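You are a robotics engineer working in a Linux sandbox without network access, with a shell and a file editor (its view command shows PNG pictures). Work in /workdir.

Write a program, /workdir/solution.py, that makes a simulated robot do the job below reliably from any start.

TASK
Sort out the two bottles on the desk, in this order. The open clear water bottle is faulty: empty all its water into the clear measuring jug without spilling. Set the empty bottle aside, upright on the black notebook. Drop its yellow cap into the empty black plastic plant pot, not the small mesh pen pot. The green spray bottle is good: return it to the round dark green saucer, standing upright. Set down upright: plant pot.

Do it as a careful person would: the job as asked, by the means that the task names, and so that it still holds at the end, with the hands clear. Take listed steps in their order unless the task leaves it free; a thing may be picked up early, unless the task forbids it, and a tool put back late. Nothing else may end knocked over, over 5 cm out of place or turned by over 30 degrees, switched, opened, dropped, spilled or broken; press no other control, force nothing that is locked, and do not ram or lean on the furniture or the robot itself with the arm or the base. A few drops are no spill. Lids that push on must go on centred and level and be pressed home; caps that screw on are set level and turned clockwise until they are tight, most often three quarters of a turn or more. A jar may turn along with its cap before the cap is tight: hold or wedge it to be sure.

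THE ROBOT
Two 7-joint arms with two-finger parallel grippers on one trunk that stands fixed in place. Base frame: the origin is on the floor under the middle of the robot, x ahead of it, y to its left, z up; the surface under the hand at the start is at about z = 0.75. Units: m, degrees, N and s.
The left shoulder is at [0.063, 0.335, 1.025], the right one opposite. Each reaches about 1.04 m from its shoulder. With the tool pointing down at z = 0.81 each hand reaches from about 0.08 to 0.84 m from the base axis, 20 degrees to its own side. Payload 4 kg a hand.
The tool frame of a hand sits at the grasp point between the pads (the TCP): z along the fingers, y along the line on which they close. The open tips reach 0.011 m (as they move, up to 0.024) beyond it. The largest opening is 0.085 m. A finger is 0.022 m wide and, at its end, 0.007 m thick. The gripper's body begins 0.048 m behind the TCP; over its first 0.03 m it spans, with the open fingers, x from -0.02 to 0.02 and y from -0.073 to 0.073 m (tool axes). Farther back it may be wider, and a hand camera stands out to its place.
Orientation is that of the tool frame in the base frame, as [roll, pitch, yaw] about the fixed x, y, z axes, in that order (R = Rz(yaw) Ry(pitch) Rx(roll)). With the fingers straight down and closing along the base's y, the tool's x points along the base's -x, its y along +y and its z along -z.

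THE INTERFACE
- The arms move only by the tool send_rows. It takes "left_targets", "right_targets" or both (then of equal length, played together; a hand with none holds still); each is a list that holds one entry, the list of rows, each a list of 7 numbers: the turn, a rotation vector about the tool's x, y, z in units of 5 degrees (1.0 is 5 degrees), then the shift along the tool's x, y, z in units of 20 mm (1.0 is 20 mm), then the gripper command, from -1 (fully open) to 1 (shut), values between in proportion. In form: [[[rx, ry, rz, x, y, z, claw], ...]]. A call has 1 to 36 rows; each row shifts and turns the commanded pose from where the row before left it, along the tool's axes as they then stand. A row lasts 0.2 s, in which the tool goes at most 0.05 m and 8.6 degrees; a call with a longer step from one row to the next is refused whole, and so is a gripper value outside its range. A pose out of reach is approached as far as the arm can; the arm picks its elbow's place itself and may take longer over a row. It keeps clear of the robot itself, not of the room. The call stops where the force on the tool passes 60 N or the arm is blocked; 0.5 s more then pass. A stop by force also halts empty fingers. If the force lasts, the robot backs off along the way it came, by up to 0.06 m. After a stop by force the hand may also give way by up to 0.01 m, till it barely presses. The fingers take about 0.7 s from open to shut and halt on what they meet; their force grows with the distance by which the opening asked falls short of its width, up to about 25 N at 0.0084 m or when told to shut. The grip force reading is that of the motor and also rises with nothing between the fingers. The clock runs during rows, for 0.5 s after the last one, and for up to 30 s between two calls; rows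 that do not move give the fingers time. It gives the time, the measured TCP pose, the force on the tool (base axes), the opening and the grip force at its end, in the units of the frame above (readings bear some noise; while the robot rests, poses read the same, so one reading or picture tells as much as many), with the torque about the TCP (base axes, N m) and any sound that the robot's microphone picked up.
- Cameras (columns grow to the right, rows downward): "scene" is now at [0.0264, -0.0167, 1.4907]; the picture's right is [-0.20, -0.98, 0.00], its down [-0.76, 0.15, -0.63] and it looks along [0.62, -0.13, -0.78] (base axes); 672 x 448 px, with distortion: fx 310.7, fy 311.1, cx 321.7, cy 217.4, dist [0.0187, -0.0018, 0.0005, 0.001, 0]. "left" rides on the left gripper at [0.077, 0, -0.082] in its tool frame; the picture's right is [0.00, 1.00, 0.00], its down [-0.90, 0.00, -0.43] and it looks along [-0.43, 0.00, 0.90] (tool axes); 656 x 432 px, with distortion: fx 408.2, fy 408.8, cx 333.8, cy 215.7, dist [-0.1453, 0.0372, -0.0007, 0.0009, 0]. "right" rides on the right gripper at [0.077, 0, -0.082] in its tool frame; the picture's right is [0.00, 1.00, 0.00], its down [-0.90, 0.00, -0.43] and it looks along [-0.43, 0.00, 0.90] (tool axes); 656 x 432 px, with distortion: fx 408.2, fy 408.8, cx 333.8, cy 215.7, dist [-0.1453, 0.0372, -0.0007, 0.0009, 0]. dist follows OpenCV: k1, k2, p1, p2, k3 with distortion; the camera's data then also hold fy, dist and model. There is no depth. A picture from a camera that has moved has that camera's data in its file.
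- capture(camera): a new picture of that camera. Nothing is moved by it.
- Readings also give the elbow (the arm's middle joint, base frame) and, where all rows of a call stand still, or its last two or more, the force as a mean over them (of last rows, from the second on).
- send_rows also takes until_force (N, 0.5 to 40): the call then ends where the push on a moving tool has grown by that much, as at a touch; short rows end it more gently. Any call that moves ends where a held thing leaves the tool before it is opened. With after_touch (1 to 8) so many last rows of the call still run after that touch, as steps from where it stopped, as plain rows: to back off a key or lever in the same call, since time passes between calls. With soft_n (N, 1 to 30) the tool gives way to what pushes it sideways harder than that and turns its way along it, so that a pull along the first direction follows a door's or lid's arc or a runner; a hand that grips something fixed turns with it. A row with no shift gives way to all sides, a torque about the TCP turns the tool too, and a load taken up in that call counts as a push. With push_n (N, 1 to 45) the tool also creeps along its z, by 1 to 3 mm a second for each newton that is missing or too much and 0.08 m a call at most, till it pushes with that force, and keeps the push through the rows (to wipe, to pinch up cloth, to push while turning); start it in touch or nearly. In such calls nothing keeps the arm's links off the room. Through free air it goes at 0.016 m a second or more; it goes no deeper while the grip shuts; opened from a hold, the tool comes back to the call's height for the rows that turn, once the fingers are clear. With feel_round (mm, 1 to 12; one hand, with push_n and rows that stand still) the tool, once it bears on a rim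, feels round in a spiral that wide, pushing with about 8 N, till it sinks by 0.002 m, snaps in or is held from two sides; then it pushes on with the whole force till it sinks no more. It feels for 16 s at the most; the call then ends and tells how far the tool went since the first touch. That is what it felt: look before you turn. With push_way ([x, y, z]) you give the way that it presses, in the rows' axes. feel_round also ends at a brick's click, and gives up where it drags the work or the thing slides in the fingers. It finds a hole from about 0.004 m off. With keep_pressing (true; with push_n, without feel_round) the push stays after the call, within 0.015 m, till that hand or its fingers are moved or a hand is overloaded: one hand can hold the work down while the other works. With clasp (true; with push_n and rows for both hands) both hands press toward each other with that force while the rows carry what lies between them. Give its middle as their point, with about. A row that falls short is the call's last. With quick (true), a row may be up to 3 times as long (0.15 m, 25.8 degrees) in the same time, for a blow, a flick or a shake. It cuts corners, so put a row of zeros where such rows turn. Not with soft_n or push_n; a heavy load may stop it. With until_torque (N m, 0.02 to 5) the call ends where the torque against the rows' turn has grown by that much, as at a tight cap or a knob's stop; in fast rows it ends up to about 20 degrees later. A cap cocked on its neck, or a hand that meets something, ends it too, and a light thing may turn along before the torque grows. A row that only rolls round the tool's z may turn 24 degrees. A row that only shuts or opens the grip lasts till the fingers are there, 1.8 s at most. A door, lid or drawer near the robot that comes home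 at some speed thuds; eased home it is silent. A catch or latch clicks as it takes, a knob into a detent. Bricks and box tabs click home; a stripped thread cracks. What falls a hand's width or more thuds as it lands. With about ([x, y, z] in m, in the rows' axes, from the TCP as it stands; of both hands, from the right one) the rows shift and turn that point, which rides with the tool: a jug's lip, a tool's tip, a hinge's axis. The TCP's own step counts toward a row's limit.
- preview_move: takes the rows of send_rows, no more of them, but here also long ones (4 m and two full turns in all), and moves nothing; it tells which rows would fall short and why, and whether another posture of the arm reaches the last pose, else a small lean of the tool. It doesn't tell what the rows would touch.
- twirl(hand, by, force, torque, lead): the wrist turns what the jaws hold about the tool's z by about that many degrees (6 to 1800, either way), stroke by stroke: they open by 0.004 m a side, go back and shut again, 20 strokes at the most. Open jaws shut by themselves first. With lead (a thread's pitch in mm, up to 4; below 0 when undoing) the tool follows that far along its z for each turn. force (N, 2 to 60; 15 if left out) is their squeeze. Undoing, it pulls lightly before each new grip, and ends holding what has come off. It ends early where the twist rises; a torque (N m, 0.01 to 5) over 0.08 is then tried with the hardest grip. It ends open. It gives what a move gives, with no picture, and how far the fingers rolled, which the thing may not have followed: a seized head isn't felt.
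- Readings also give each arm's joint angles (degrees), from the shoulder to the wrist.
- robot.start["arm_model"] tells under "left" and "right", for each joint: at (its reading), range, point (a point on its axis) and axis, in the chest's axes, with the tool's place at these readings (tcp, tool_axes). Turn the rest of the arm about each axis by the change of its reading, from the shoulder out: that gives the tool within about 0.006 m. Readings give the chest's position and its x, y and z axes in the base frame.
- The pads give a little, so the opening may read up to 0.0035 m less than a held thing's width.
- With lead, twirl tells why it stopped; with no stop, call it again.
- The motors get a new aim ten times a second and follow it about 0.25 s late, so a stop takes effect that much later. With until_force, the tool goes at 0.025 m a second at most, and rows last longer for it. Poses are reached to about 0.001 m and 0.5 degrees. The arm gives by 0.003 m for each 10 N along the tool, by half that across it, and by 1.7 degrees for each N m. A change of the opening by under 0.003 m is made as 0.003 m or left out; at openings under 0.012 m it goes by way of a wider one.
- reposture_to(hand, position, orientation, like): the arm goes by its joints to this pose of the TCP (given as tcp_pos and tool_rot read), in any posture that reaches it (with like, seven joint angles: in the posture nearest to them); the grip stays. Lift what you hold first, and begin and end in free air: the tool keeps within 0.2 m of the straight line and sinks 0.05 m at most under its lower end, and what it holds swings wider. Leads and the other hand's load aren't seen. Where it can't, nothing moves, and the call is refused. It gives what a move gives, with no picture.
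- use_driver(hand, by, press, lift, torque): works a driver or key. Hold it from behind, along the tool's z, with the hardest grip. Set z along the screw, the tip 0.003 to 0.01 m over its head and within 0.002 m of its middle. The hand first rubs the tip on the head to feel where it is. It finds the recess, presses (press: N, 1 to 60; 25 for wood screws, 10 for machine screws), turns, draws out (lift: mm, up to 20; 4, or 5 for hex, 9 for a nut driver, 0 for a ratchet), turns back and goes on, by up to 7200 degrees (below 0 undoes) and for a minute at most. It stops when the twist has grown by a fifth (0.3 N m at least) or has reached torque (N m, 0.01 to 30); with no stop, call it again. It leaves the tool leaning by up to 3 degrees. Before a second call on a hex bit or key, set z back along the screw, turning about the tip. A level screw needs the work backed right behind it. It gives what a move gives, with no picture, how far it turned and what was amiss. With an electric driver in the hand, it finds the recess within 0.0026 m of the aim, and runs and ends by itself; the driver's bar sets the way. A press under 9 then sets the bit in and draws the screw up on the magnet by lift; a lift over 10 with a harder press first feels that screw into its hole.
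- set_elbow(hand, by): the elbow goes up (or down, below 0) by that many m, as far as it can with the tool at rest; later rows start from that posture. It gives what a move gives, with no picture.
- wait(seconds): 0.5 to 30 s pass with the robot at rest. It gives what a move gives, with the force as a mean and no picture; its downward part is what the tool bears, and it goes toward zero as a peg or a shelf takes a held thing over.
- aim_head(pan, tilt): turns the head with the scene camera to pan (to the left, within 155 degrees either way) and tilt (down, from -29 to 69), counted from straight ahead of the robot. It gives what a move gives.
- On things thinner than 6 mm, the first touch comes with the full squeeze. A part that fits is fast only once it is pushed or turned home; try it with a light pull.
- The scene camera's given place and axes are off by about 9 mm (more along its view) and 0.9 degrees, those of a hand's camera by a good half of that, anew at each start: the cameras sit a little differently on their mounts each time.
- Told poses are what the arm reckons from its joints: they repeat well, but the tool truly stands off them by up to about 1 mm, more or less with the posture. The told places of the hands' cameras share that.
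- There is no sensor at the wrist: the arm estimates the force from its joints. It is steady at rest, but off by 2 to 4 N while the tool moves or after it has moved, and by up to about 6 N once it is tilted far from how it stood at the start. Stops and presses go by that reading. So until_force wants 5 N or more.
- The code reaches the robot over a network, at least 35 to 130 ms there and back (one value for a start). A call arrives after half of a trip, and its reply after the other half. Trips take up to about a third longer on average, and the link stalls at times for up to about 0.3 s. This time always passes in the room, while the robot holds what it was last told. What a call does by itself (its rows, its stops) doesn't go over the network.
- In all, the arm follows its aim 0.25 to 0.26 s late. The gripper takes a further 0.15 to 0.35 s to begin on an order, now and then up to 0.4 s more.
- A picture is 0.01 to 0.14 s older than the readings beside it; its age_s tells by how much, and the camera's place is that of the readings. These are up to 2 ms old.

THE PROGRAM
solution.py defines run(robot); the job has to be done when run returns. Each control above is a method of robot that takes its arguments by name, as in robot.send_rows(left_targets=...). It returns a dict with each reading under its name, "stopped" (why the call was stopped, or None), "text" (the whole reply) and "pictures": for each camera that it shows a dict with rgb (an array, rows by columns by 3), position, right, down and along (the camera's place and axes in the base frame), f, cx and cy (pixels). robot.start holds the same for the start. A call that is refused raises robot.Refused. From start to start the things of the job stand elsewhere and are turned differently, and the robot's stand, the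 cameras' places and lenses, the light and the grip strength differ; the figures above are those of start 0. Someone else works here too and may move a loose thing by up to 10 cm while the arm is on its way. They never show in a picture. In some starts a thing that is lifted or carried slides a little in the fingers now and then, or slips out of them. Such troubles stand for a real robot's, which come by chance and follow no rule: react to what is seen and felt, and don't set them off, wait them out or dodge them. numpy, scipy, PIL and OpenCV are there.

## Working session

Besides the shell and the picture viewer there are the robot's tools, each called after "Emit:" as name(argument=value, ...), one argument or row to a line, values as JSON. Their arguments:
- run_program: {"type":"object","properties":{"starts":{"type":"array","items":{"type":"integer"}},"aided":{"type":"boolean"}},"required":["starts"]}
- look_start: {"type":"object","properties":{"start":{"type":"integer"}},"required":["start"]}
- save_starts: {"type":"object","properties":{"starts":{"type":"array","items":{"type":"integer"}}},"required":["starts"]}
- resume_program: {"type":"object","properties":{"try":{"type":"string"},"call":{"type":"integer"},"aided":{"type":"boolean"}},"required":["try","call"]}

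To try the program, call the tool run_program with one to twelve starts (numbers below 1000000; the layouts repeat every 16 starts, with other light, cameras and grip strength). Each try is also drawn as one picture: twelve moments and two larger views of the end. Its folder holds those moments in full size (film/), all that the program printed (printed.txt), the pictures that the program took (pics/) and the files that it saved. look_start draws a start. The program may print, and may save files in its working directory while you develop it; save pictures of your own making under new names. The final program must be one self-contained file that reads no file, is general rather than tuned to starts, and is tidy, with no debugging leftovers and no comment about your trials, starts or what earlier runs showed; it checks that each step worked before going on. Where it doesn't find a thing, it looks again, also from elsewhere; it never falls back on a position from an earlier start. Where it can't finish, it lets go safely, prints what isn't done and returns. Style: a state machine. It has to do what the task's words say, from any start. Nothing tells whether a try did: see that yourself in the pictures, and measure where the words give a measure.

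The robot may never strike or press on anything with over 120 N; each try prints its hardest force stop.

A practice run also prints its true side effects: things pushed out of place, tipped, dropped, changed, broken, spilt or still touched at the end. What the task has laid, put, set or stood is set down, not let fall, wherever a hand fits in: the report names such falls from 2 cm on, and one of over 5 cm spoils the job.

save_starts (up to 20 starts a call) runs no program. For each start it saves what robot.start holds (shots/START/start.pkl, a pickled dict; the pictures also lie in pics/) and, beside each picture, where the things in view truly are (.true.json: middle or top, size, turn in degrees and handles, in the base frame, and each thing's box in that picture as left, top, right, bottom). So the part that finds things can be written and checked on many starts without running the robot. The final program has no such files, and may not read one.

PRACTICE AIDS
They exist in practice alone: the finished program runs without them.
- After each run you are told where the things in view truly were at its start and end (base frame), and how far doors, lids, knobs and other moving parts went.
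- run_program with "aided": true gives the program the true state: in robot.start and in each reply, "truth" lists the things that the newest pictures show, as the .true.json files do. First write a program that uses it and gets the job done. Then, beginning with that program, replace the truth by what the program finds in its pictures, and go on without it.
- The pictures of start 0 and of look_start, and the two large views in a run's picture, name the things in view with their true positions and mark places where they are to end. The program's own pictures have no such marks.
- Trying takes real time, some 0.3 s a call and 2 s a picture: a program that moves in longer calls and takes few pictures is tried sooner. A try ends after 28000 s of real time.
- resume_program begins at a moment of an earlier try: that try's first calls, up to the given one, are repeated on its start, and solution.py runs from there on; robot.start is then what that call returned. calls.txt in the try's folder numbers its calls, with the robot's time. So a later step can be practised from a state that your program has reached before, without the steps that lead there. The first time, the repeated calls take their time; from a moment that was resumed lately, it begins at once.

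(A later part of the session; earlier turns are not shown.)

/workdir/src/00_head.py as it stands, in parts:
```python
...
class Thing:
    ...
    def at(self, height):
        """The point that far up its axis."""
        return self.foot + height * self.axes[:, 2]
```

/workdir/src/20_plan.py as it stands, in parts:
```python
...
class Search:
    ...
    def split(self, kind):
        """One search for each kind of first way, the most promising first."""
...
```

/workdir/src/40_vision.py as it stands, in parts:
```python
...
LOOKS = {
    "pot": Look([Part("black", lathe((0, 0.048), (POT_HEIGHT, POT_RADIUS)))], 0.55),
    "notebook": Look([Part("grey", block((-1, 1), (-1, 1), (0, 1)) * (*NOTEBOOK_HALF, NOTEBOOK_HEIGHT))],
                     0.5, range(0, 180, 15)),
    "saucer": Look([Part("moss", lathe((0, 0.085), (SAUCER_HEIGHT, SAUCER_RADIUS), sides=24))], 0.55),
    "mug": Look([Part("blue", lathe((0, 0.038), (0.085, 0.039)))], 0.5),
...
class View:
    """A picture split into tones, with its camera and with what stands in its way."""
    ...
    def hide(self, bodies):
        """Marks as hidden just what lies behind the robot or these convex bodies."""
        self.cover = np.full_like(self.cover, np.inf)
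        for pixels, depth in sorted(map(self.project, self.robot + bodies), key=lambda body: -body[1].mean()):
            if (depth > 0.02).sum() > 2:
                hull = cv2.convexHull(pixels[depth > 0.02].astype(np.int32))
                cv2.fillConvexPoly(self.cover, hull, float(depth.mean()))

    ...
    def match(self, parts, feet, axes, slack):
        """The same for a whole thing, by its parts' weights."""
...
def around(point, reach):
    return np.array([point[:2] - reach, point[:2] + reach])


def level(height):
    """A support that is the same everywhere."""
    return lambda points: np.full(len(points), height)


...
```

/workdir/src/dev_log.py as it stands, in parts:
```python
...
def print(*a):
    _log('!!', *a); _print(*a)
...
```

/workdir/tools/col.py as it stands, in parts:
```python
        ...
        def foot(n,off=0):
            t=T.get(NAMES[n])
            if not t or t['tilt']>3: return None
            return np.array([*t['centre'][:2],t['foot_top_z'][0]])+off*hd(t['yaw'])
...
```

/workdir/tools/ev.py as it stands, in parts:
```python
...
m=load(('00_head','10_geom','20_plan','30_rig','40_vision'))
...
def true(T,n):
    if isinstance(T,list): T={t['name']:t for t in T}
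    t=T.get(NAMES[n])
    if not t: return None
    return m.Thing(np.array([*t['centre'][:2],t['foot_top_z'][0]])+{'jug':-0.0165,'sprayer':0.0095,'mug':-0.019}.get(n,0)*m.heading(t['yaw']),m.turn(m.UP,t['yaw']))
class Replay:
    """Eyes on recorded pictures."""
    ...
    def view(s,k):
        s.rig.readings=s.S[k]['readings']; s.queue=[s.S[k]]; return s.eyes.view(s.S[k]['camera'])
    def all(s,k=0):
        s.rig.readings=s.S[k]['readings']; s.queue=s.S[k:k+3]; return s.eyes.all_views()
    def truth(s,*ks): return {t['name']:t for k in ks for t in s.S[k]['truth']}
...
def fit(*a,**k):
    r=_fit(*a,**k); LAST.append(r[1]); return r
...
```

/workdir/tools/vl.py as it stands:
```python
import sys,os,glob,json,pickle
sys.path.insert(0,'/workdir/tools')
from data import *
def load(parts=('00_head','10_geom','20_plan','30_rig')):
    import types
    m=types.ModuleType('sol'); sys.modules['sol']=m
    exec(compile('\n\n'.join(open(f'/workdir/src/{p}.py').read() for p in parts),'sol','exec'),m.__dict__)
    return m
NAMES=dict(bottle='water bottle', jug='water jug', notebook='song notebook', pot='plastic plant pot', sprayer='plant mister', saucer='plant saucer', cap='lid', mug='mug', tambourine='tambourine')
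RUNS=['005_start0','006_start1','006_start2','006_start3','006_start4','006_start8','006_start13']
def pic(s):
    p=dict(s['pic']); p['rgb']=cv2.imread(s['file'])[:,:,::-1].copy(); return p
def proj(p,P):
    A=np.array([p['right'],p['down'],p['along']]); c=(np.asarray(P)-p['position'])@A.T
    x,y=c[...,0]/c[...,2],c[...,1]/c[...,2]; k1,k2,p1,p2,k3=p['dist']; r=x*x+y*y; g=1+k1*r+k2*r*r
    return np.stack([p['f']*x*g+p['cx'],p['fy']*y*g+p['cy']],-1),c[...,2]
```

```bash
cd /workdir && grep -v '^#' runs/007_start7/log.txt | head -40; echo; cut -c1-210 runs/007_start6/log.txt | sed -n '1,200p'
```

```text
== state survey 0
  find pot 3 1.00 [0.447 0.338 0.75 ] yaw 13 err [2. 7. 0.]
  find notebook 3 0.96 [0.731 0.295 0.75 ] yaw 85 err [-1.  4.  0.]
  find saucer 3 1.06 [ 0.476 -0.375  0.75 ] yaw 23 err [-2.  0. -1.]
  find mug 3 0.76 [0.753 0.038 0.75 ] yaw 2
  find tambourine 3 1.07 [ 0.747 -0.589  0.75 ] yaw 4
  find sprayer 3 0.79 [ 0.798 -0.318  0.75 ] yaw -23 err [-2.  1.  1.] dyaw 0
  find bottle 3 0.58/0.56 [0.784 0.617 0.75 ] yaw -50 err [334. 650.   1.]
  find jug 3 0.46 NONE
  find cap 3 0.91/0.54 [0.571 0.424 0.75 ] yaw -1 err [1. 4. 0.]
  find jug 1 0.38 NONE
  find jug 2 0.54 [0.511 0.163 0.75 ] yaw -126 err [-2.  7.  1.] dyaw 0
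== state take_bottle 68
  plan_stand [(-25, 25), (-25, 25), (-25, 25), (-195, 180), -150, -150] ease 0.95
  plan [(-25, 25), (-25, 25), (-25, 25), (-195, 180), -150, -150] ease 0.95
  find bottle 1 0.24/0.28 NONE
!! take_bottle: the bottle is no longer seen
== state recover 87
== state survey 89
  find pot 3 1.04 [0.445 0.337 0.75 ] yaw -9 err [-0.  6.  0.]
  find notebook 3 1.07 [0.73  0.296 0.75 ] yaw 85 err [-2.  5.  0.]
  find saucer 3 1.14 [ 0.477 -0.375  0.75 ] yaw 23 err [-1.  0. -1.]
  find mug 3 0.85 [0.753 0.039 0.75 ] yaw -42
  find tambourine 3 1.16 [ 0.746 -0.588  0.75 ] yaw 6
  find sprayer 3 0.90 [ 0.798 -0.318  0.75 ] yaw -23 err [-2.  1.  1.] dyaw 0
  find bottle 3 0.50/0.56 [ 0.652 -0.577  0.787] yaw -136 FALLEN -46 err [ 276. -621.  -75.]
  find jug 3 0.58 [0.511 0.165 0.75 ] yaw -123 err [-2.  9.  1.] dyaw 3
  find cap 3 1.00/0.53 [0.569 0.425 0.75 ] yaw -20 err [-1.  5.  0.]
== state take_bottle 107
!! take_bottle: there is no clear way for the arm
== state recover 107
== state survey 116
  find pot 3 1.04 [0.445 0.337 0.75 ] yaw -9 err [-0.  6.  0.]
  find notebook 3 1.07 [0.73  0.296 0.75 ] yaw 85 err [-2.  5.  0.]
  find saucer 3 1.13 [ 0.476 -0.375  0.75 ] yaw -6 err [-2.  0. -1.]
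  find mug 3 0.85 [0.753 0.039 0.75 ] yaw -20
  find tambourine 3 1.13 [ 0.745 -0.588  0.75 ] yaw 3
  find sprayer 3 0.90 [ 0.798 -0.318  0.75 ] yaw -23 err [-2.  1.  1.] dyaw 0
  find bottle 3 0.51/0.66 [ 0.653 -0.59   0.79 ] yaw -132 FALLEN -43 err [ 279. -630.  -76.]
  find jug 3 0.58 [0.511 0.165 0.75 ] yaw -123 err [-2.  9.  1.] dyaw 3

== state survey 0
# 1 reposture_to right  t 3.3 [0.359, -0.338, 1.3101] [ 55 -31  37  82   6  86 105] gap 0.0853 0.0 F [-0.9, -0.7, 0.9]  
# 2 reposture_to right  t 6.1 [0.4375, -0.5204, 1.1308] [ 76 -68  75  90  11  73  64] gap 0.0853 0.0 F [-1.5, -3.8, 2.8]  
# 3 reposture_to left  t 8.5 [0.4259, 0.3245, 1.1067] [-26  18  -6  83 -26  98 141] gap 0.0853 0.1 F [-1.7, -1.2, -1.7]  
# 4 reposture_to left  t 10.7 [0.4379, 0.5213, 1.1314] [-57  26   9  89 -56 104 127] gap 0.0853 0.0 F [-2.6, 0.9, -3.3]  
# 5 aim_head right  t 11.9 [0.4374, -0.5203, 1.1313] [ 76 -68  75  90  11  73  64] gap 0.0853 0.1 F [-1.7, -4.1, 2.0]  
# 6 capture scene shot 0
# 7 capture left shot 1
# 8 capture right shot 2
  find pot 3 0.94 [0.543 0.39  0.75 ] yaw -4 err [ 3. -3.  0.]
  find notebook 3 1.05 [0.866 0.275 0.75 ] yaw 169 err [ 6. -5.  0.]
  find saucer 3 1.05 [ 0.621 -0.474  0.75 ] yaw 5 err [-1.  2. -1.]
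  find mug 3 0.73 [0.85  0.082 0.75 ] yaw -5
  find tambourine 3 1.11 [ 0.847 -0.536  0.75 ] yaw -12
  find sprayer 3 0.75 [ 0.759 -0.295  0.75 ] yaw 1 err [-3.  0.  1.] dyaw 1
  find bottle 3 0.60/0.41 [ 0.599 -0.263  0.75 ] yaw 10 err [1. 2. 1.]
  find jug 3 0.69 [0.561 0.119 0.75 ] yaw 109 err [ 0. -1.  1.] dyaw 0
  find cap 3 0.92/0.63 [0.672 0.464 0.75 ] yaw 10 err [ 2. -6.  0.]
== state take_bottle 40
  plan_stand [(-50, 25), (-50, 25), (-50, 25), (-75, 0), -90, -90] ease 0.91
  plan [(-50, 25), (-50, 25), (-50, 25), (-75, 0), -90, -90] ease 0.91
# 9 reposture_to left  t 34.0 [0.5891, 0.2551, 0.9933] [ -6  25   4  94 -40  56  77] gap 0.0853 0.1 F [-1.7, 1.1, -0.8]  
# 10 reposture_to left  t 37.5 [0.5119, -0.1605, 1.0533] [ 43  22  -3 100 -21   6  25] gap 0.0853 0.0 F [0.1, -0.2, -0.8]  
# 11 capture left shot 3
  find bottle 1 0.95 [ 0.598 -0.267  0.75 ] yaw 3 err [ 0. -2.  1.]
# 12 send_rows left 8 t 40.0 [0.5656, -0.2279, 0.9407] [ 32  47 -23 100 -10 -31  24] gap 0.0853 0.2 F [-2.7, -1.5, -3.0]  
# 13 capture left shot 4
  find bottle 1 0.95 [ 0.598 -0.267  0.75 ] yaw -30 err [ 0. -2.  1.]
# 14 send_rows left 25 t 45.9 [0.5951, -0.2626, 0.8357] [ 34  62 -22  90  -4 -35  24] gap 0.0853 0.1 F [-1.3, -0.6, -1.2]  
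# 15 send_rows left 1 t 48.0 [0.5951, -0.2624, 0.8362] [ 34  62 -22  90  -4 -36  24] gap 0.059 26.6 F [-1.5, -0.4, 0.8]  
# 16 send_rows left 13 t 51.1 [0.5938, -0.2628, 1.0188] [ 37  42 -16  88 -15 -14  25] gap 0.059 26.7 F [-1.2, -0.5, -3.5]  
== state pour 95
  plan_stand [(-75, 0), -90, -90] ease 0.91
# 17 send_rows left 26 t 57.8 [0.5224, 0.2343, 1.0204] [ 50  15  10 137 -72 -50  28] gap 0.059 26.4 F [-0.4, 1.5, -4.2]  
# 18 send_rows left 14 t 61.2 [0.5211, 0.2444, 0.9611] [ 61  43  14 127 -92 -69  74] gap 0.059 26.4 F [-3.2, -0.2, -4.2]  
# 19 reposture_to right  t 63.8 [0.5471, -0.3383, 1.1418] [106 -63  80  84  10  68  62] gap 0.0853 0.1 F [-2.8, -4.4, 0.5]  
# 20 reposture_to right  t 65.9 [0.5609, -0.1051, 1.1561] [136 -58  86  79  10  63  60] gap 0.0853 0.1 F [-3.5, -5.1, 0.3]  
  CHANGE water bottle [0.598, -0.265, 0.856] -> [0.53, 0.228, 0.971] tilt 60 yaw 167.0 inhand [-2.  0. -1.] tilt 60
# 21 capture right shot 5
# 22 capture left shot 6
# 23 capture scene shot 7
  as_held bottle [(array([-0.   , -0.005, 20.388]), 0.38195747281907133)] CHANGED
  find jug 3 0.66 [0.559 0.124 0.75 ] yaw 108 err [-2.  4.  1.] dyaw 0
# 24 send_rows left 36 t 75.8 [0.5186, 0.2687, 0.9647] [  56   51   13  107 -113  -81  108] gap 0.059 26.0 F [-3.0, 1.1, -5.5]  
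# 25 send_rows left 18 t 80.0 [0.5174, 0.2674, 0.9955] [  58   57   15  106 -110  -91  118] gap 0.059 25.4 F [-3.5, 1.9, -7.0]  
# 26 send_rows left 17 t 84.0 [0.5255, 0.24, 1.0601] [  60   63   21  108 -100 -102  135] gap 0.059 25.3 F [-4.6, 1.0, -5.7]  
# 27 wait right  t 87.6 [0.5608, -0.1054, 1.1561] [136 -58  86  79  10  63  60] gap 0.0853 0.1 F [-3.0, -4.9, 0.7]  
# 28 send_rows left 25 t 93.1 [0.5259, 0.2391, 1.0167] [  38    8   10  123 -115  -31   83] gap 0.059 24.9 F [-1.7, 1.9, -4.7]  
# 29 reposture_to right  t 95.8 [0.511, -0.5594, 1.1311] [100 -60 107  57  -8  98  90] gap 0.0853 0.1 F [-1.4, -3.6, 1.0]  
== state stand_bottle 264
  plan_stand [-75, -75] ease 1.00
# 30 send_rows left 27 t 101.9 [0.8633, 0.2735, 0.8786] [  13   54    5   69 -137  -21  118] gap 0.059 24.7 F [-1.4, 1.2, -2.0]  
# 31 reposture_to right  t 105.3 [0.7201, -0.2553, 1.1791] [127 -62 106  73 -30  52 103] gap 0.0853 0.2 F [-3.7, -7.0, 0.7]  
# 32 reposture_to right  t 108.3 [0.7234, 0.0289, 1.0671] [154 -61 111  89 -57   7 118] gap 0.0853 0.0 F [-0.9, -5.9, 2.1]  
  CHANGE water bottle [0.53, 0.228, 0.971] -> [0.875, 0.276, 0.897] tilt 21 yaw 146.0 inhand [ 2.  1. 12.] tilt 0
# 33 capture right shot 8
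# 34 capture left shot 9
# 35 capture scene shot 10
  as_held bottle [(array([ -0.004,   0.003, -21.824]), 0.4956408066349568)] CHANGED
  find notebook 3 1.02 [0.862 0.286 0.75 ] yaw -10 err [2. 6. 0.]
# 36 send_rows left 8 t 111.7 [0.8592, 0.2855, 0.8841] [  46   74   66   88 -154   19   91] gap 0.059 25.2 F [-2.4, 2.1, -4.0]  
# 37 send_rows left 34 t 117.9 [0.8605, 0.286, 0.8498] [  46   80   69   88 -157   21   86] gap 0.059 25.1 F [-1.3, 2.3, -3.1] stopped in row 28 (left hand): the force on the tool changed by as much as was aske
# 38 send_rows left 1 t 119.3 [0.8605, 0.286, 0.8497] [  46   80   69   88 -157   21   86] gap 0.0853 0.1 F [-1.1, 2.4, -3.6]  
# 39 send_rows left 13 t 122.5 [0.7971, 0.269, 1.0007] [  54   57   69   99 -141   16   90] gap 0.0853 0.0 F [-3.0, 0.3, -3.3]  
== state survey 342
# 40 reposture_to right  t 125.1 [0.6794, -0.3007, 1.1429] [116 -50 113  90 -42  44 110] gap 0.0853 0.1 F [-2.3, -5.2, 1.8]  
# 41 reposture_to right  t 127.7 [0.4373, -0.521, 1.1316] [ 78 -39 116  90 -29  80 104] gap 0.0853 0.0 F [-0.3, -4.1, 1.8]  
# 42 reposture_to left  t 130.6 [0.6989, 0.1265, 1.4238] [  70   19   86   85 -101   42   94] gap 0.0853 0.0 F [-1.7, -0.9, -3.9]  
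# 43 reposture_to left  t 133.2 [0.5649, 0.3476, 1.4705] [ 88 -14 112  71 -66  74  98] gap 0.0853 0.0 F [-3.1, -2.1, -2.8]  
# 44 reposture_to left  t 136.2 [0.511, 0.5591, 1.1314] [102 -54 122  57 -20 100  98] gap 0.0853 0.2 F [-1.1, -1.0, -1.5]  
# 45 aim_head right  t 137.2 [0.4377, -0.5207, 1.1316] [ 78 -39 116  90 -29  80 104] gap 0.0853 0.2 F [-1.2, -4.2, 0.5]  
  CHANGE water bottle [0.875, 0.276, 0.897] -> [0.867, 0.287, 0.869] tilt 0 yaw 148.0 
# 46 capture scene shot 11
# 47 capture left shot 12
# 48 capture right shot 13
  find pot 3 1.05 [0.541 0.391 0.75 ] yaw -1 err [ 1. -2.  0.]
  find notebook 3 1.14 [0.866 0.273 0.75 ] yaw 169 err [ 6. -7.  0.]
  find saucer 3 1.20 [ 0.618 -0.472  0.75 ] yaw 0 err [-4.  4. -1.]
  find mug 3 0.82 [0.848 0.082 0.75 ] yaw 2 err [-2. -4.  0.]
  find tambourine 3 1.22 [ 0.847 -0.536  0.75 ] yaw -12
  find sprayer 3 0.86 [ 0.759 -0.295  0.75 ] yaw 0 err [-2. -0.  1.] dyaw 0
  find bottle 3 0.91 [0.869 0.28  0.763] yaw 5 err [ 2. -7.  1.]
  find jug 3 0.76 [0.559 0.12  0.75 ] yaw 109 err [-1. -1.  1.] dyaw 0
  find cap 3 1.04/0.56 [0.673 0.465 0.75 ] yaw 10 err [ 3. -5.  0.]
== state take_cap 382
  plan [(-100, 90), (-100, 90), (-100, 90), -140] ease 1.00
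# 49 reposture_to left  t 150.2 [0.5857, 0.4636, 1.0257] [129 -52 127  54   8  95  93] gap 0.0853 0.2 F [-0.4, -0.5, -0.9]  
# 50 reposture_to left  t 152.3 [0.6593, 0.3844, 1.002] [155 -49 132  52  34  91  89] gap 0.0853 0.1 F [-2.0, 1.5, -2.0]  
# 51 capture left shot 14
  find cap 1 1.05/0.68 [0.668 0.466 0.75 ] yaw -16 err [-2. -4.  0.]
# 52 send_rows left 1 t 153.9 [0.6592, 0.3846, 1.002] [155 -49 132  52  34  91  89] gap 0.0605 0.2 F [-2.2, 1.5, -2.1]  
# 53 send_rows left 9 t 157.1 [0.6686, 0.4649, 0.8454] [147 -59 135  62  40  73  92] gap 0.0605 0.1 F [-0.5, 1.0, -0.9]  
# 54 capture left shot 15
  find cap 1 1.08/0.67 [0.668 0.468 0.75 ] yaw 12 err [-2. -2.  0.]
# 55 send_rows left 16 t 161.8 [0.6674, 0.4687, 0.7736] [147 -64 137  66  43  64  90] gap 0.0605 0.0 F [-0.1, 0.6, -2.7]  
# 56 send_rows left 1 t 163.2 [0.6676, 0.4685, 0.7737] [147 -64 137  66  43  65  90] gap 0.0317 26.9 F [-0.8, 0.6, -0.5]  
# 57 send_rows left 13 t 166.4 [0.6684, 0.4678, 0.9591] [148 -54 131  50  37  88  96] gap 0.0317 26.9 F [0.9, 0.5, -2.6]  
== state drop_cap 435
# 58 send_rows left 8 t 168.6 [0.5413, 0.3916, 0.9956] [135 -38 116  83  34  80 120] gap 0.0317 27.1 F [0.9, 2.3, 0.6]  
  CHANGE lid [0.67, 0.47, 0.756] -> [0.542, 0.392, 0.978] tilt 0 yaw -130.0 inhand [-1. -0. -1.] tilt 0
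# 59 capture left shot 16
  find pot 1 0.83 [0.538 0.393 0.75 ] yaw 27 err [-2. -0.  0.]
# 60 send_rows left 9 t 171.1 [0.5385, 0.3921, 0.8753] [137 -46 123  95  42  63 114] gap 0.0317 26.6 F [0.1, 1.6, -2.5]  
# 61 send_rows left 1 t 172.3 [0.5383, 0.3923, 0.8752] [137 -46 123  96  42  63 114] gap 0.0457 0.0 F [0.2, 1.7, -2.8]  {'heard': 'thud'}
# 62 send_rows left 12 t 175.3 [0.5383, 0.3925, 1.0555] [135 -36 114  75  32  89 123] gap 0.0457 0.0 F [-0.8, 1.3, -2.9]  
# 63 send_rows left 1 t 176.7 [0.5383, 0.3924, 1.0554] [135 -36 114  75  32  89 123] gap 0.0853 0.1 F [-1.0, 1.0, -2.7]  
  CHANGE lid [0.542, 0.392, 0.978] -> [0.54, 0.393, 0.76] tilt 0 yaw -131.0 
# 64 capture left shot 17
  cap_in_pot True [(array([ 0.538,  0.394,  0.006, 10.372,  0.   ,  0.   ]), 0.589519304683364)]
== state survey 458
# 65 reposture_to left  t 179.9 [0.5113, 0.5592, 1.1315] [100 -58 112  57 -12  98  92] gap 0.0853 0.0 F [-0.7, -1.1, -1.5]  
# 66 aim_head right  t 180.9 [0.4377, -0.5207, 1.1316] [ 78 -39 116  90 -28  80 104] gap 0.0853 0.1 F [-1.6, -5.1, 1.3]  
# 67 capture scene shot 18
# 68 capture left shot 19
# 69 capture right shot 20
  find pot 3 1.03 [0.541 0.39  0.75 ] yaw -6 err [ 1. -3.  0.]
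  find notebook 3 1.14 [0.866 0.273 0.75 ] yaw 169 err [ 6. -7.  0.]
  find saucer 3 1.20 [ 0.619 -0.474  0.75 ] yaw 2 err [-3.  2. -1.]
  find mug 3 0.82 [0.848 0.082 0.75 ] yaw 2 err [-2. -5.  0.]
  find tambourine 3 1.22 [ 0.847 -0.537  0.75 ] yaw 2
  find sprayer 3 0.86 [ 0.759 -0.295  0.75 ] yaw 1 err [-2. -0.  1.] dyaw 1
  find bottle 3 0.90 [0.87  0.279 0.763] yaw -16 err [ 3. -8.  1.]
  find jug 3 0.77 [0.559 0.12  0.75 ] yaw 108 err [-1. -0.  1.] dyaw 0
== state take_sprayer 478
  plan_stand [(0, 0, 70, False), (0, 0, 70, False), (0, 0, 70, False), 60, 60] ease 1.00
  plan [(0, 0, 70, False), (0, 0, 70, False), (0, 0, 70, False), 60, 60] ease 1.00
# 70 reposture_to right  t 192.7 [0.5261, -0.4314, 1.0426] [112 -40 111  82  10  76 125] gap 0.0853 0.0 F [-2.4, -0.9, 1.3]  
# 71 reposture_to right  t 195.2 [0.6604, -0.2962, 1.0757] [147 -39 112  72  45  74 151] gap 0.0853 0.1 F [-0.5, -0.6, -0.2]  
# 72 capture right shot 21
  find sprayer 1 0.86 [ 0.759 -0.294  0.75 ] yaw 0 err [-3.  1.  1.] dyaw 0
# 73 send_rows right 5 t 197.2 [0.7393, -0.2962, 1.0149] [156 -50 117  61  53  73 152] gap 0.0853 0.0 F [-0.6, -1.6, 0.8]  
# 74 capture right shot 22
  find sprayer 1 0.82 [ 0.758 -0.295  0.75 ] yaw 0 err [-3. -0.  1.] dyaw 0
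# 75 send_rows right 14 t 201.1 [0.7581, -0.2946, 0.9586] [157 -54 120  63  55  67 148] gap 0.0853 0.0 F [0.2, -1.7, 0.7]  
# 76 send_rows right 1 t 202.9 [0.758, -0.2949, 0.9585] [157 -54 120  63  55  67 148] gap 0.0241 27.1 F [0.1, -1.8, 0.7]  
# 77 send_rows right 3 t 204.0 [0.7594, -0.2948, 0.9983] [159 -53 119  57  53  73 152] gap 0.0241 27.1 F [-0.1, -0.6, -5.5]  
== state stand_sprayer 520
  plan_stand [60, 60] ease 1.00
# 78 send_rows right 14 t 207.6 [0.621, -0.4753, 0.9993] [132 -36 121  86  47  61 131] gap 0.0241 26.6 F [-0.3, -1.8, -4.3]  
# 79 reposture_to left  t 211.0 [0.4338, 0.2746, 1.4556] [ 84 -14 102  62 -57 101  94] gap 0.0853 0.1 F [-1.4, -0.5, -0.3]  
# 80 reposture_to left  t 213.7 [0.4664, -0.0878, 1.3788] [ 68  26  87  66 -96 100  95] gap 0.0853 0.0 F [-1.2, -1.4, -0.6]  
# 81 reposture_to left  t 216.7 [0.619, -0.1895, 1.059] [  51   69   77   70 -140  104   99] gap 0.0853 0.0 F [-1.8, -2.3, -2.5]  
  CHANGE plant mister [0.752, -0.295, 0.862] -> [0.616, -0.472, 0.903] tilt 0 yaw -29.0 inhand [ 5.  0. -2.] tilt 0
# 82 capture left shot 23
# 83 capture right shot 24
# 84 capture scene shot 25
  as_held sprayer [(array([-0.004, -0.   ,  2.122]), 0.6548407584065478)] 
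  find saucer 3 1.21 [ 0.622 -0.476  0.75 ] yaw 21 err [-0.  0. -1.]
# 85 send_rows right 1 t 219.3 [0.6225, -0.4755, 0.9979] [132 -36 122  86  47  61 130] gap 0.0241 27.1 F [0.0, -0.1, -4.6]  
# 86 send_rows right 33 t 225.3 [0.6226, -0.4759, 0.9634] [133 -39 123  90  51  57 127] gap 0.0241 26.8 F [-0.4, -0.1, -1.4] stopped in row 27 (right hand): the force on the tool changed by as much as was asked
# 87 send_rows right 1 t 226.8 [0.6223, -0.4758, 0.9634] [133 -39 123  90  51  57 126] gap 0.0853 0.1 F [1.1, -1.5, 0.8]  
# 88 send_rows right 9 t 229.2 [0.6014, -0.4638, 1.0794] [129 -31 116  80  42  71 135] gap 0.0853 0.0 F [0.4, 0.7, -0.5]  
== state survey 573
# 89 reposture_to right  t 231.4 [0.5449, -0.4939, 1.0547] [115 -44 115  69  14  85 114] gap 0.0853 0.1 F [0.5, -0.9, 0.6]  
# 90 reposture_to right  t 233.6 [0.5107, -0.559, 1.1314] [100 -57 113  57 -13  98  93] gap 0.0853 0.0 F [-1.9, -4.1, 1.7]  
# 91 reposture_to left  t 236.4 [0.574, -0.0262, 1.3167] [  60   31   87   76 -100   94  102] gap 0.0853 0.0 F [-1.1, 0.3, -1.7]  
# 92 reposture_to left  t 238.8 [0.5085, 0.2932, 1.37] [ 68  -3 102  83 -66  88 103] gap 0.0853 0.1 F [-0.6, -0.9, -3.5]  
# 93 reposture_to left  t 241.5 [0.4374, 0.521, 1.1309] [ 78 -39 117  90 -29  81 104] gap 0.0853 0.1 F [-2.1, -1.6, -1.7]  
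# 94 aim_head right  t 242.5 [0.5111, -0.5586, 1.1311] [101 -57 113  57 -13  98  93] gap 0.0853 0.0 F [-3.4, -4.4, -0.1]  
  CHANGE plant mister [0.616, -0.472, 0.903] -> [0.617, -0.473, 0.867] tilt 0 yaw -30.0 
# 95 capture scene shot 26
# 96 capture left shot 27
# 97 capture right shot 28
  find pot 3 1.04 [0.543 0.39  0.75 ] yaw -6 err [ 3. -3.  0.]
  find notebook 3 1.10 [0.866 0.274 0.75 ] yaw 169 err [ 6. -6.  0.]
  find saucer 3 1.14 [ 0.618 -0.475  0.75 ] yaw -19 err [-4.  1. -1.]
  find mug 3 0.82 [0.85  0.082 0.75 ] yaw 13 err [-1. -5.  0.]
  find tambourine 3 1.13 [ 0.847 -0.538  0.75 ] yaw 6 err [-8.  3.  0.]
  find sprayer 3 0.78 [ 0.623 -0.476  0.755] yaw -31 err [-2.  2.  1.] dyaw -1
  find bottle 3 0.90 [0.87  0.281 0.763] yaw -6 err [ 3. -6.  1.]
  find jug 3 0.71 [0.56  0.119 0.75 ] yaw 108 err [-1. -1.  1.] dyaw 0
real 605 errors [ 0.007 -0.001  0.007  0.358  0.531  0.316] {'left': [[np.float64(-0.004458418786674536), np.float64(-0.0005828699079640777), np.float64(0.004215604834940896), 0, 0, 0], [np.float64(-0.005235131
```

```bash
cd /workdir && python3 tools/data.py 007_start7:0,1,2+007_start6:5,6,7+007_start5:5,6,7 3 600; grep -v '^#' runs/007_start5/log.txt | cut -c1-160 | grep -v -E 'pot|notebook|saucer|mug|tambou|sprayer|cap' | head -50
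```

```text
== state survey 0
  find bottle 3 0.66 [ 0.572 -0.23   0.75 ] yaw -25 err [ 3. -3.  1.]
  find jug 3 0.81 [0.492 0.103 0.75 ] yaw -60 err [ 7. -1.  1.] dyaw 0
== state take_bottle 30
  plan_stand [(-50, 25), (-50, 25), (-50, 25), (-60, 180), -120, -120] ease 0.91
  plan [(-50, 25), (-50, 25), (-50, 25), (-60, 180), -120, -120] ease 0.91
  find bottle 1 0.93 [ 0.571 -0.227  0.75 ] yaw 16 err [2. 0. 1.]
  find bottle 1 0.92 [ 0.57  -0.227  0.75 ] yaw 19 err [1. 0. 1.]
== state pour 93
  plan_stand [(-60, 180), -15, -15] ease 0.64
  CHANGE water bottle [0.569, -0.227, 0.856] -> [0.547, 0.005, 0.97] tilt 59 yaw -144.0 inhand [-1.  0. -2.] tilt 60
  as_held bottle [(array([-0.001, -0.005, -1.116]), 0.596767405121835)] 
  find jug 3 0.47 NONE
!! pour: the jug is no longer seen
== state recover 147
== state survey 149
!! survey: reposture_to was refused: it found no way there; nothing moved
== state recover 165
== state survey 167
  CHANGE water bottle [0.547, 0.005, 0.97] -> [0.55, -0.001, 1.04] tilt 1 yaw -136.0 inhand [-2. -0. -2.] tilt 0
  find jug 3 0.45 NONE
  find jug 1 0.52 [0.484 0.099 0.75 ] yaw 78 err [-1. -6.  1.] dyaw 138
== state pour 281
  plan_stand [(-60, 180), -30, -30] ease 0.51
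  CHANGE water bottle [0.55, -0.001, 1.04] -> [0.538, -0.001, 0.964] tilt 60 yaw -142.0 inhand [-3. -0. -2.] tilt 60
  as_held bottle [(array([-0.004, -0.004,  0.735]), 0.6475092906464985)] 
  find jug 3 0.38 NONE
!! pour: the jug is no longer seen
== state recover 324
  plan_stand [-90, -90] ease 0.42
== state survey 357
  CHANGE water bottle [0.538, -0.001, 0.964] -> [0.569, -0.226, 0.856] tilt 0 yaw -166.0 
  find bottle 3 0.54/0.54 [ 0.566 -0.229  0.75 ] yaw 11 err [-3. -3.  1.]
  find jug 3 0.49 NONE
  find jug 1 0.32 NONE
  find jug 2 0.37 NONE
  find jug 3 0.40 NONE
  find jug 4 0.40 NONE
  find jug 5 0.29 NONE
  find jug 6 0.29 NONE
!! survey: the jug is not to be found
== state recover 498
== state survey 498
  find bottle 3 0.66 [ 0.565 -0.228  0.75 ] yaw -4 err [-4. -2.  1.]
  find jug 3 0.48 NONE
  find jug 1 0.33 NONE
  find jug 2 0.38 NONE
  find jug 3 0.41 NONE
  find jug 4 0.41 NONE
  find jug 5 0.32 NONE
```

View /workdir/view/b.jpg

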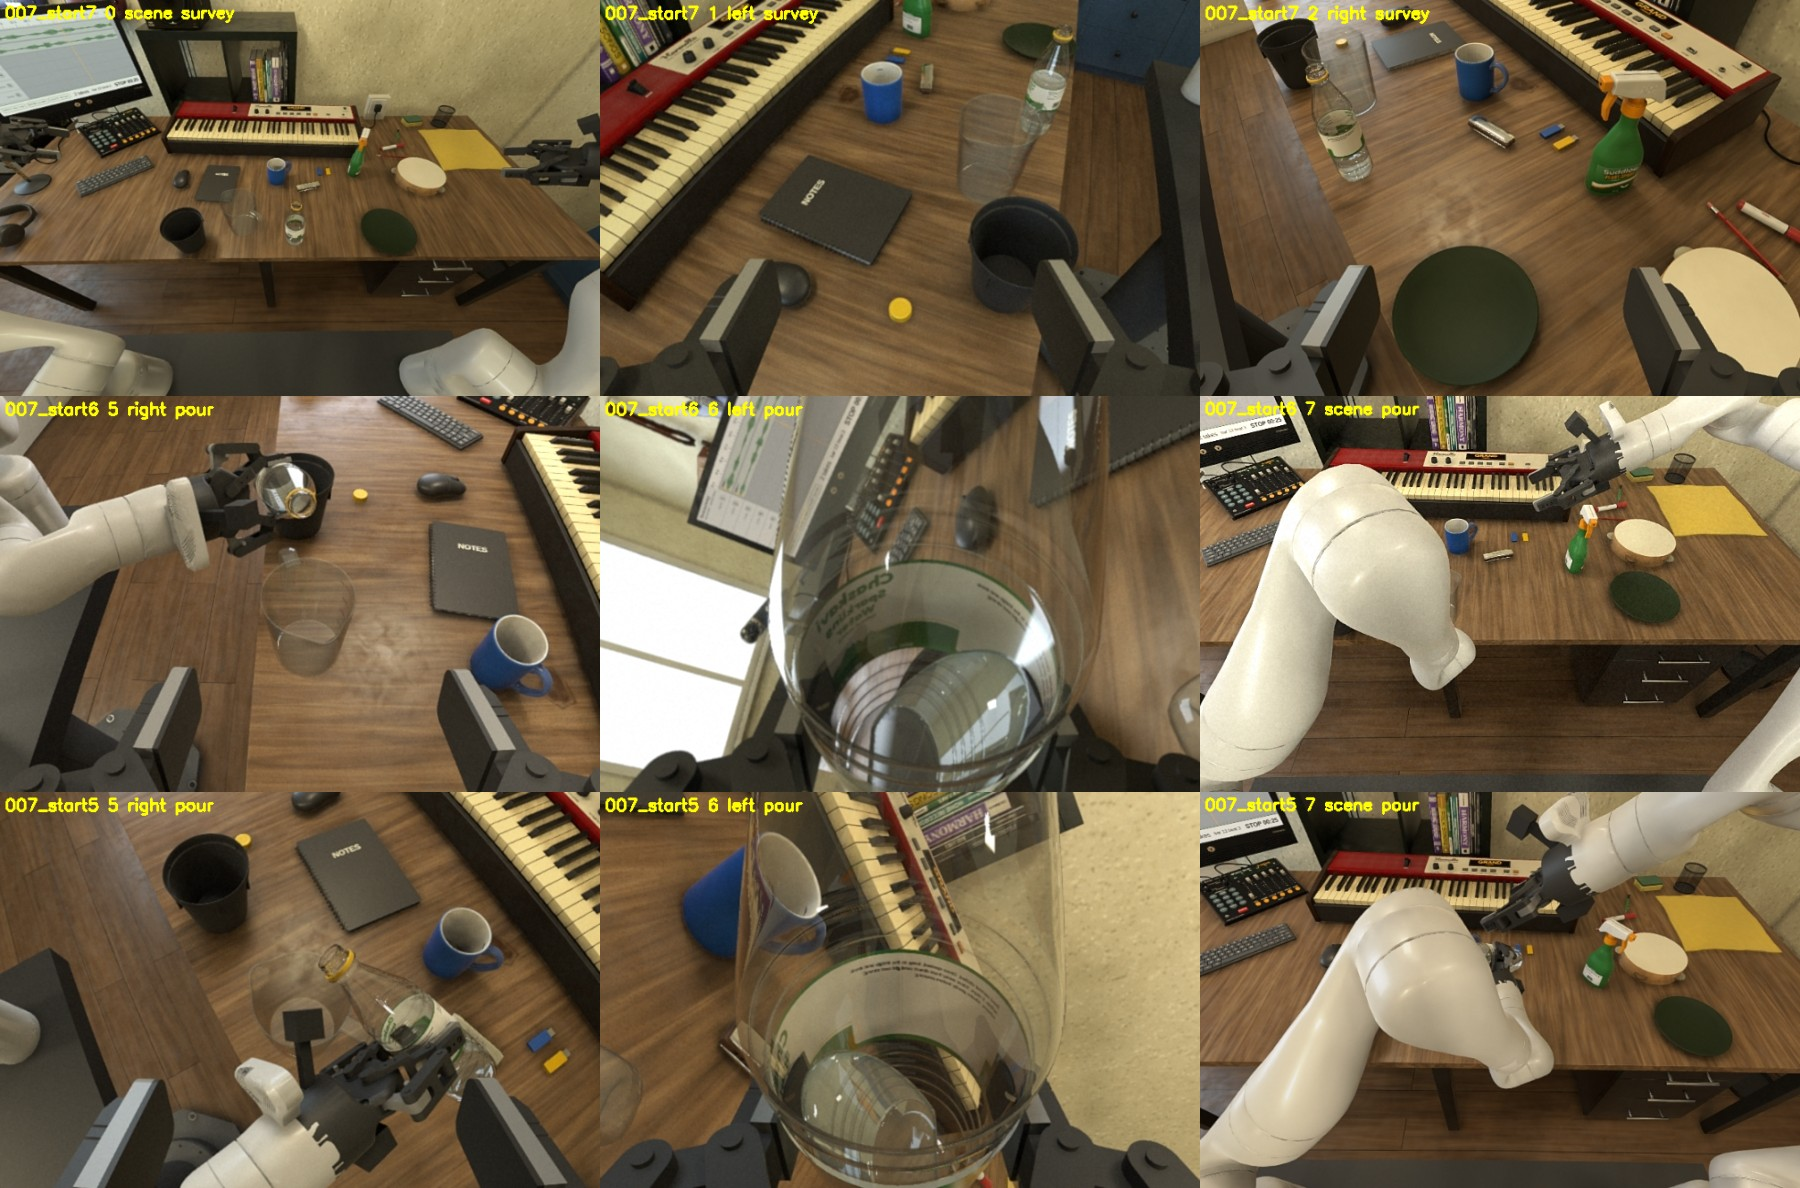

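```bash
cd /workdir && cat tools/parts.py; cat > tools/pv.py <<'E'
"""per view, per part scores at the per-view best pose near truth: pv.py NAME ks runs"""
import sys; sys.path.insert(0,'tools')
from ev import *
n=sys.argv[1]; ks=list(map(int,sys.argv[2].split(',')))
for r in sys.argv[3:]:
    P=Replay(r); P.all(); V=[P.view(k) for k in ks]; T=true(P.truth(*range(max(ks)+1)),n); L=m.LOOKS[n]; out=[]
    for v in V:
        v.hide([])
        f,s=_f=m.fit(L,[v],m.around(T.foot,0.013),m.level(T.foot[2]))
        ps=[v.match([p],f.foot[None],f.axes[None],m.FINE)[:,0] for p in L.parts]
        out.append('%.2f (%+d,%+d) '%(s,*(1000*(f.foot-T.foot))[:2])+' '.join('%.2f'%(e/max(w,.01)) for e,w in ps))
    print(r,'%.2f |'%m.fit(L,V,m.around(T.foot,0.013),m.level(T.foot[2]))[1],' | '.join(out))
E
python3 tools/pv.py bottle 0,1,2 006_start{1,2,3,4,8,13} 007_start{5,6,7};python3 tools/pv.py jug 0,1,2 006_start{1,2,3,4,8,13} 007_start{5,6,7}
```

```text
import sys; sys.path.insert(0,'tools')
from ev import *
name=sys.argv[1]
for r in RUNS[1:]:
    P=Replay(r); V=P.all(); T=P.truth(0,1,2)
    for n in m.LOOKS:
        if true(T,n): P.eyes.things[n]=true(T,n)
    out=[]
    for k in map(int,sys.argv[2].split(',')):
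        if k>=len(P.S): continue
        v=V[k] if k<3 else P.view(k); t=true(P.truth(0,1,2,k),name)
        P.eyes._hide_others([v],name)
        f,sc=_=m.fit(m.LOOKS[name],[v],m.around(t.foot,.007),m.level(t.foot[2]))
        ps=[v.match([p],f.foot[None],f.axes[None],.002)[:,0] for p in m.LOOKS[name].parts]
        out.append('%d: %.2f (%s)'%(k,sc,' '.join('%d/%d'%(100*a,100*b) for a,b in ps)))
    print(r,' | '.join(out))
006_start1 0.72 | 0.74 (+0,-3) 0.88 0.63 | 0.73 (+0,-8) 0.93 0.00 | 0.57 (-1,+0) 0.36 0.75
006_start2 0.69 | 0.70 (-1,-5) 0.85 0.57 | 0.75 (+1,-11) 0.95 0.00 | 0.52 (+2,-3) 0.28 0.72
006_start3 0.76 | 0.67 (+2,+0) 0.72 0.63 | 0.60 (+7,-12) 0.77 0.00 | 0.70 (+0,+3) 0.77 0.65
006_start4 0.53 | 0.60 (+0,-1) 0.73 0.49 | 0.75 (+4,-5) 0.89 0.64 | 0.50 (-2,+0) 0.43 0.56
006_start8 0.72 | 0.86 (+0,+1) 0.88 0.84 | 0.68 (+0,+11) 0.86 0.00 | 0.58 (+0,-1) 0.33 0.78
006_start13 0.55 | 0.69 (-2,-1) 0.89 0.52 | 0.71 (+4,+1) 0.88 0.56 | 0.57 (-1,+11) 0.67 0.49
007_start5 0.66 | 0.77 (+6,-4) 0.87 0.69 | 0.66 (+9,-6) 0.96 0.00 | 0.51 (+2,-3) 0.38 0.62
007_start6 0.60 | 0.76 (+2,-2) 0.86 0.67 | 0.71 (+1,-15) 0.91 0.00 | 0.45 (+1,+4) 0.39 0.51
007_start7 0.42 | 0.65 (-4,+0) 0.76 0.56 | 0.73 (+3,+24) 0.75 0.71 | 0.42 (+1,+6) 0.39 0.44
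006_start1 0.68 | 0.88 (-1,-2) 0.72 0.89 0.98 0.77 0.95 | 0.74 (+0,+2) 0.86 0.46 0.91 0.76 0.65 | 0.36 (-7,+4) 0.49 0.46 0.06 0.41 0.78
006_start2 0.65 | 0.78 (+0,-4) 0.60 0.91 0.79 0.67 0.90 | 0.76 (+0,-2) 0.94 0.61 0.73 0.81 0.85 | 0.56 (+3,-14) 0.26 0.72 0.59 0.57 0.55
006_start3 0.73 | 0.80 (+3,-1) 0.93 0.71 0.75 0.86 0.90 | 0.62 (+4,-2) 0.75 0.59 0.52 0.83 0.43 | 0.61 (-1,+0) 0.25 0.72 0.74 0.44 0.85
006_start4 0.63 | 0.78 (+3,+2) 0.73 0.81 0.80 0.81 0.69 | 0.66 (+3,+0) 0.74 0.21 0.89 0.83 0.67 | 0.45 (-3,+2) 0.41 0.56 0.50 0.48 0.06
006_start8 0.55 | 0.82 (-3,+1) 0.84 0.88 0.79 0.70 0.95 | 0.76 (-1,+10) 0.96 0.59 0.74 0.84 0.82 | 0.50 (-2,-2) 0.44 0.62 0.50 0.59 0.16
006_start13 0.69 | 0.80 (+1,-1) 0.57 0.78 0.89 0.86 0.83 | 0.81 (+4,+1) 0.99 0.59 0.81 0.90 0.88 | 0.35 (+6,+0) 0.28 0.37 0.19 0.68 0.30
007_start5 0.81 | 0.85 (+7,-2) 0.73 0.87 0.89 0.92 0.78 | 0.76 (+7,+0) 0.87 0.50 0.80 0.91 0.87 | 0.50 (+4,-2) 0.71 0.57 0.00 0.81 0.00
007_start6 0.69 | 0.82 (+1,-1) 0.70 0.79 0.93 0.74 0.91 | 0.76 (+0,-1) 0.92 0.63 0.85 0.67 0.66 | 0.50 (+1,+9) 0.48 0.69 0.39 0.49 0.45
007_start7 0.44 | 0.61 (+0,+2) 0.47 0.63 0.62 0.52 0.98 | 0.48 (+0,+10) 0.59 0.26 0.76 0.38 0.15 | 0.35 (-6,-12) 0.56 0.50 0.12 0.30 0.41
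```

```bash
cd /workdir && cat > tools/jh.py <<'E'
"""crops: jh.py NAME runs ks [tones]"""
import sys; sys.path.insert(0,'tools')
from ev import *
ims=[]; n=sys.argv[1]; tones=sys.argv[4].split(',') if len(sys.argv)>4 else []
for r in sys.argv[2].split(','):
    P=Replay(r)
    for k in map(int,sys.argv[3].split(',')):
        J=true(P.truth(*range(max(3,k+1))),n)
        p=pic(P.S[k]); c,d=proj(p,J.at(0.1 if n=='bottle' else .075)); s=p['f']*0.135/d
        M=np.array([[130/s,0,130-c[0]*130/s],[0,130/s,130-c[1]*130/s]])
        i=cv2.warpAffine(p['rgb'][:,:,::-1].copy(),M,(260,260),flags=cv2.INTER_CUBIC)
        cv2.putText(i,f"{r[4:]} {k} {P.S[k]['camera']}",(2,12),0,0.4,(0,255,255),1); ims.append(i)
        v=m.View(p)
        for t in tones:
            a=v.tones[t]
            if t=='glass': a=(a-np.median(cv2.warpAffine(a,M,(260,260))))*1.2+.5
            ims.append(cv2.cvtColor(cv2.warpAffine(np.clip(a*255,0,255).astype(np.uint8),M,(260,260),flags=cv2.INTER_LINEAR),cv2.COLOR_GRAY2BGR))
while len(ims)%6: ims.append(ims[0]*0)
cv2.imwrite('view/b.jpg',np.vstack([np.hstack(ims[i:i+6]) for i in range(0,len(ims),6)]),[1,93])
E
python3 tools/jh.py bottle 006_start1,006_start2,006_start8,007_start5,007_start6,007_start7 2 label,yellow
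```

```text
(no output)
```

View /workdir/view/b.jpg

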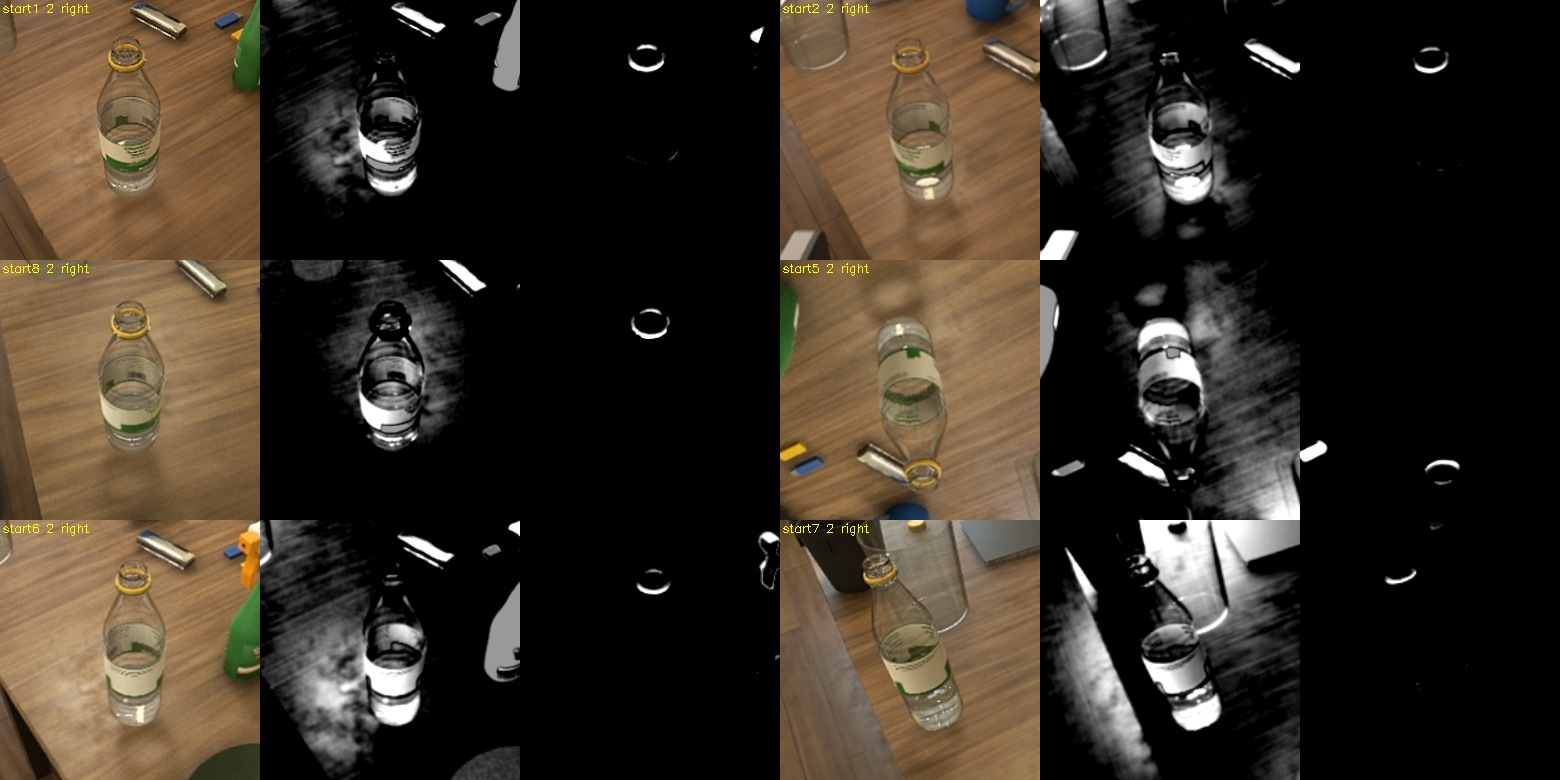

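```bash
cd /workdir && cat > tools/ch.py <<'E'
"""channel crops: ch.py NAME run:k ..."""
import sys; sys.path.insert(0,'tools')
from ev import *
ims=[]; n=sys.argv[1]
for spec in sys.argv[2:]:
    r,k=spec.split(':'); k=int(k); P=Replay(r)
    J=true(P.truth(*range(max(3,k+1))),n)
    p=pic(P.S[k]); c,d=proj(p,J.at(0.1 if n=='bottle' else .075)); s=p['f']*0.135/d
    M=np.array([[100/s,0,100-c[0]*100/s],[0,100/s,100-c[1]*100/s]])
    W=lambda a:cv2.warpAffine(a,M,(200,200),flags=cv2.INTER_LINEAR)
    i=W(p['rgb'][:,:,::-1].copy()); cv2.putText(i,f"{r[4:]} {k} {P.S[k]['camera']}",(2,12),0,0.4,(0,255,255),1); ims.append(i)
    red, green, blue = cv2.split(np.log(cv2.GaussianBlur(p['rgb'].astype(np.float32), (0, 0), 0.7) + 4))
    red, blue = red - green, blue - green
    warmth = 0.57 * (red - 0.08) - 0.82 * (blue + 0.19); verdure = -0.82 * (red - 0.08) - 0.57 * (blue + 0.19)
    for a,g in ((-red,3),(verdure,4),(-warmth,2.5)):
        a=W(a); a=(a-np.median(a))*g*(1 if n=='bottle' else 2)+.4
        ims.append(cv2.cvtColor(np.clip(a*255,0,255).astype(np.uint8),cv2.COLOR_GRAY2BGR))
while len(ims)%8: ims.append(ims[0]*0)
cv2.imwrite('view/b.jpg',np.vstack([np.hstack(ims[i:i+8]) for i in range(0,len(ims),8)]),[1,93])
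E
python3 tools/ch.py bottle 006_start1:2 006_start2:2 007_start6:2 007_start7:2 007_start7:0 007_start7:1 006_start4:0 006_start4:1 006_start13:0 006_start4:2; cp view/b.jpg view/a.jpg; python3 tools/ch.py jug 006_start1:2 006_start13:2 007_start6:2 007_start7:2 007_start7:0 007_start7:1 007_start5:5 007_start6:5 007_start5:2 006_start4:2
```

```text
(no output)
```

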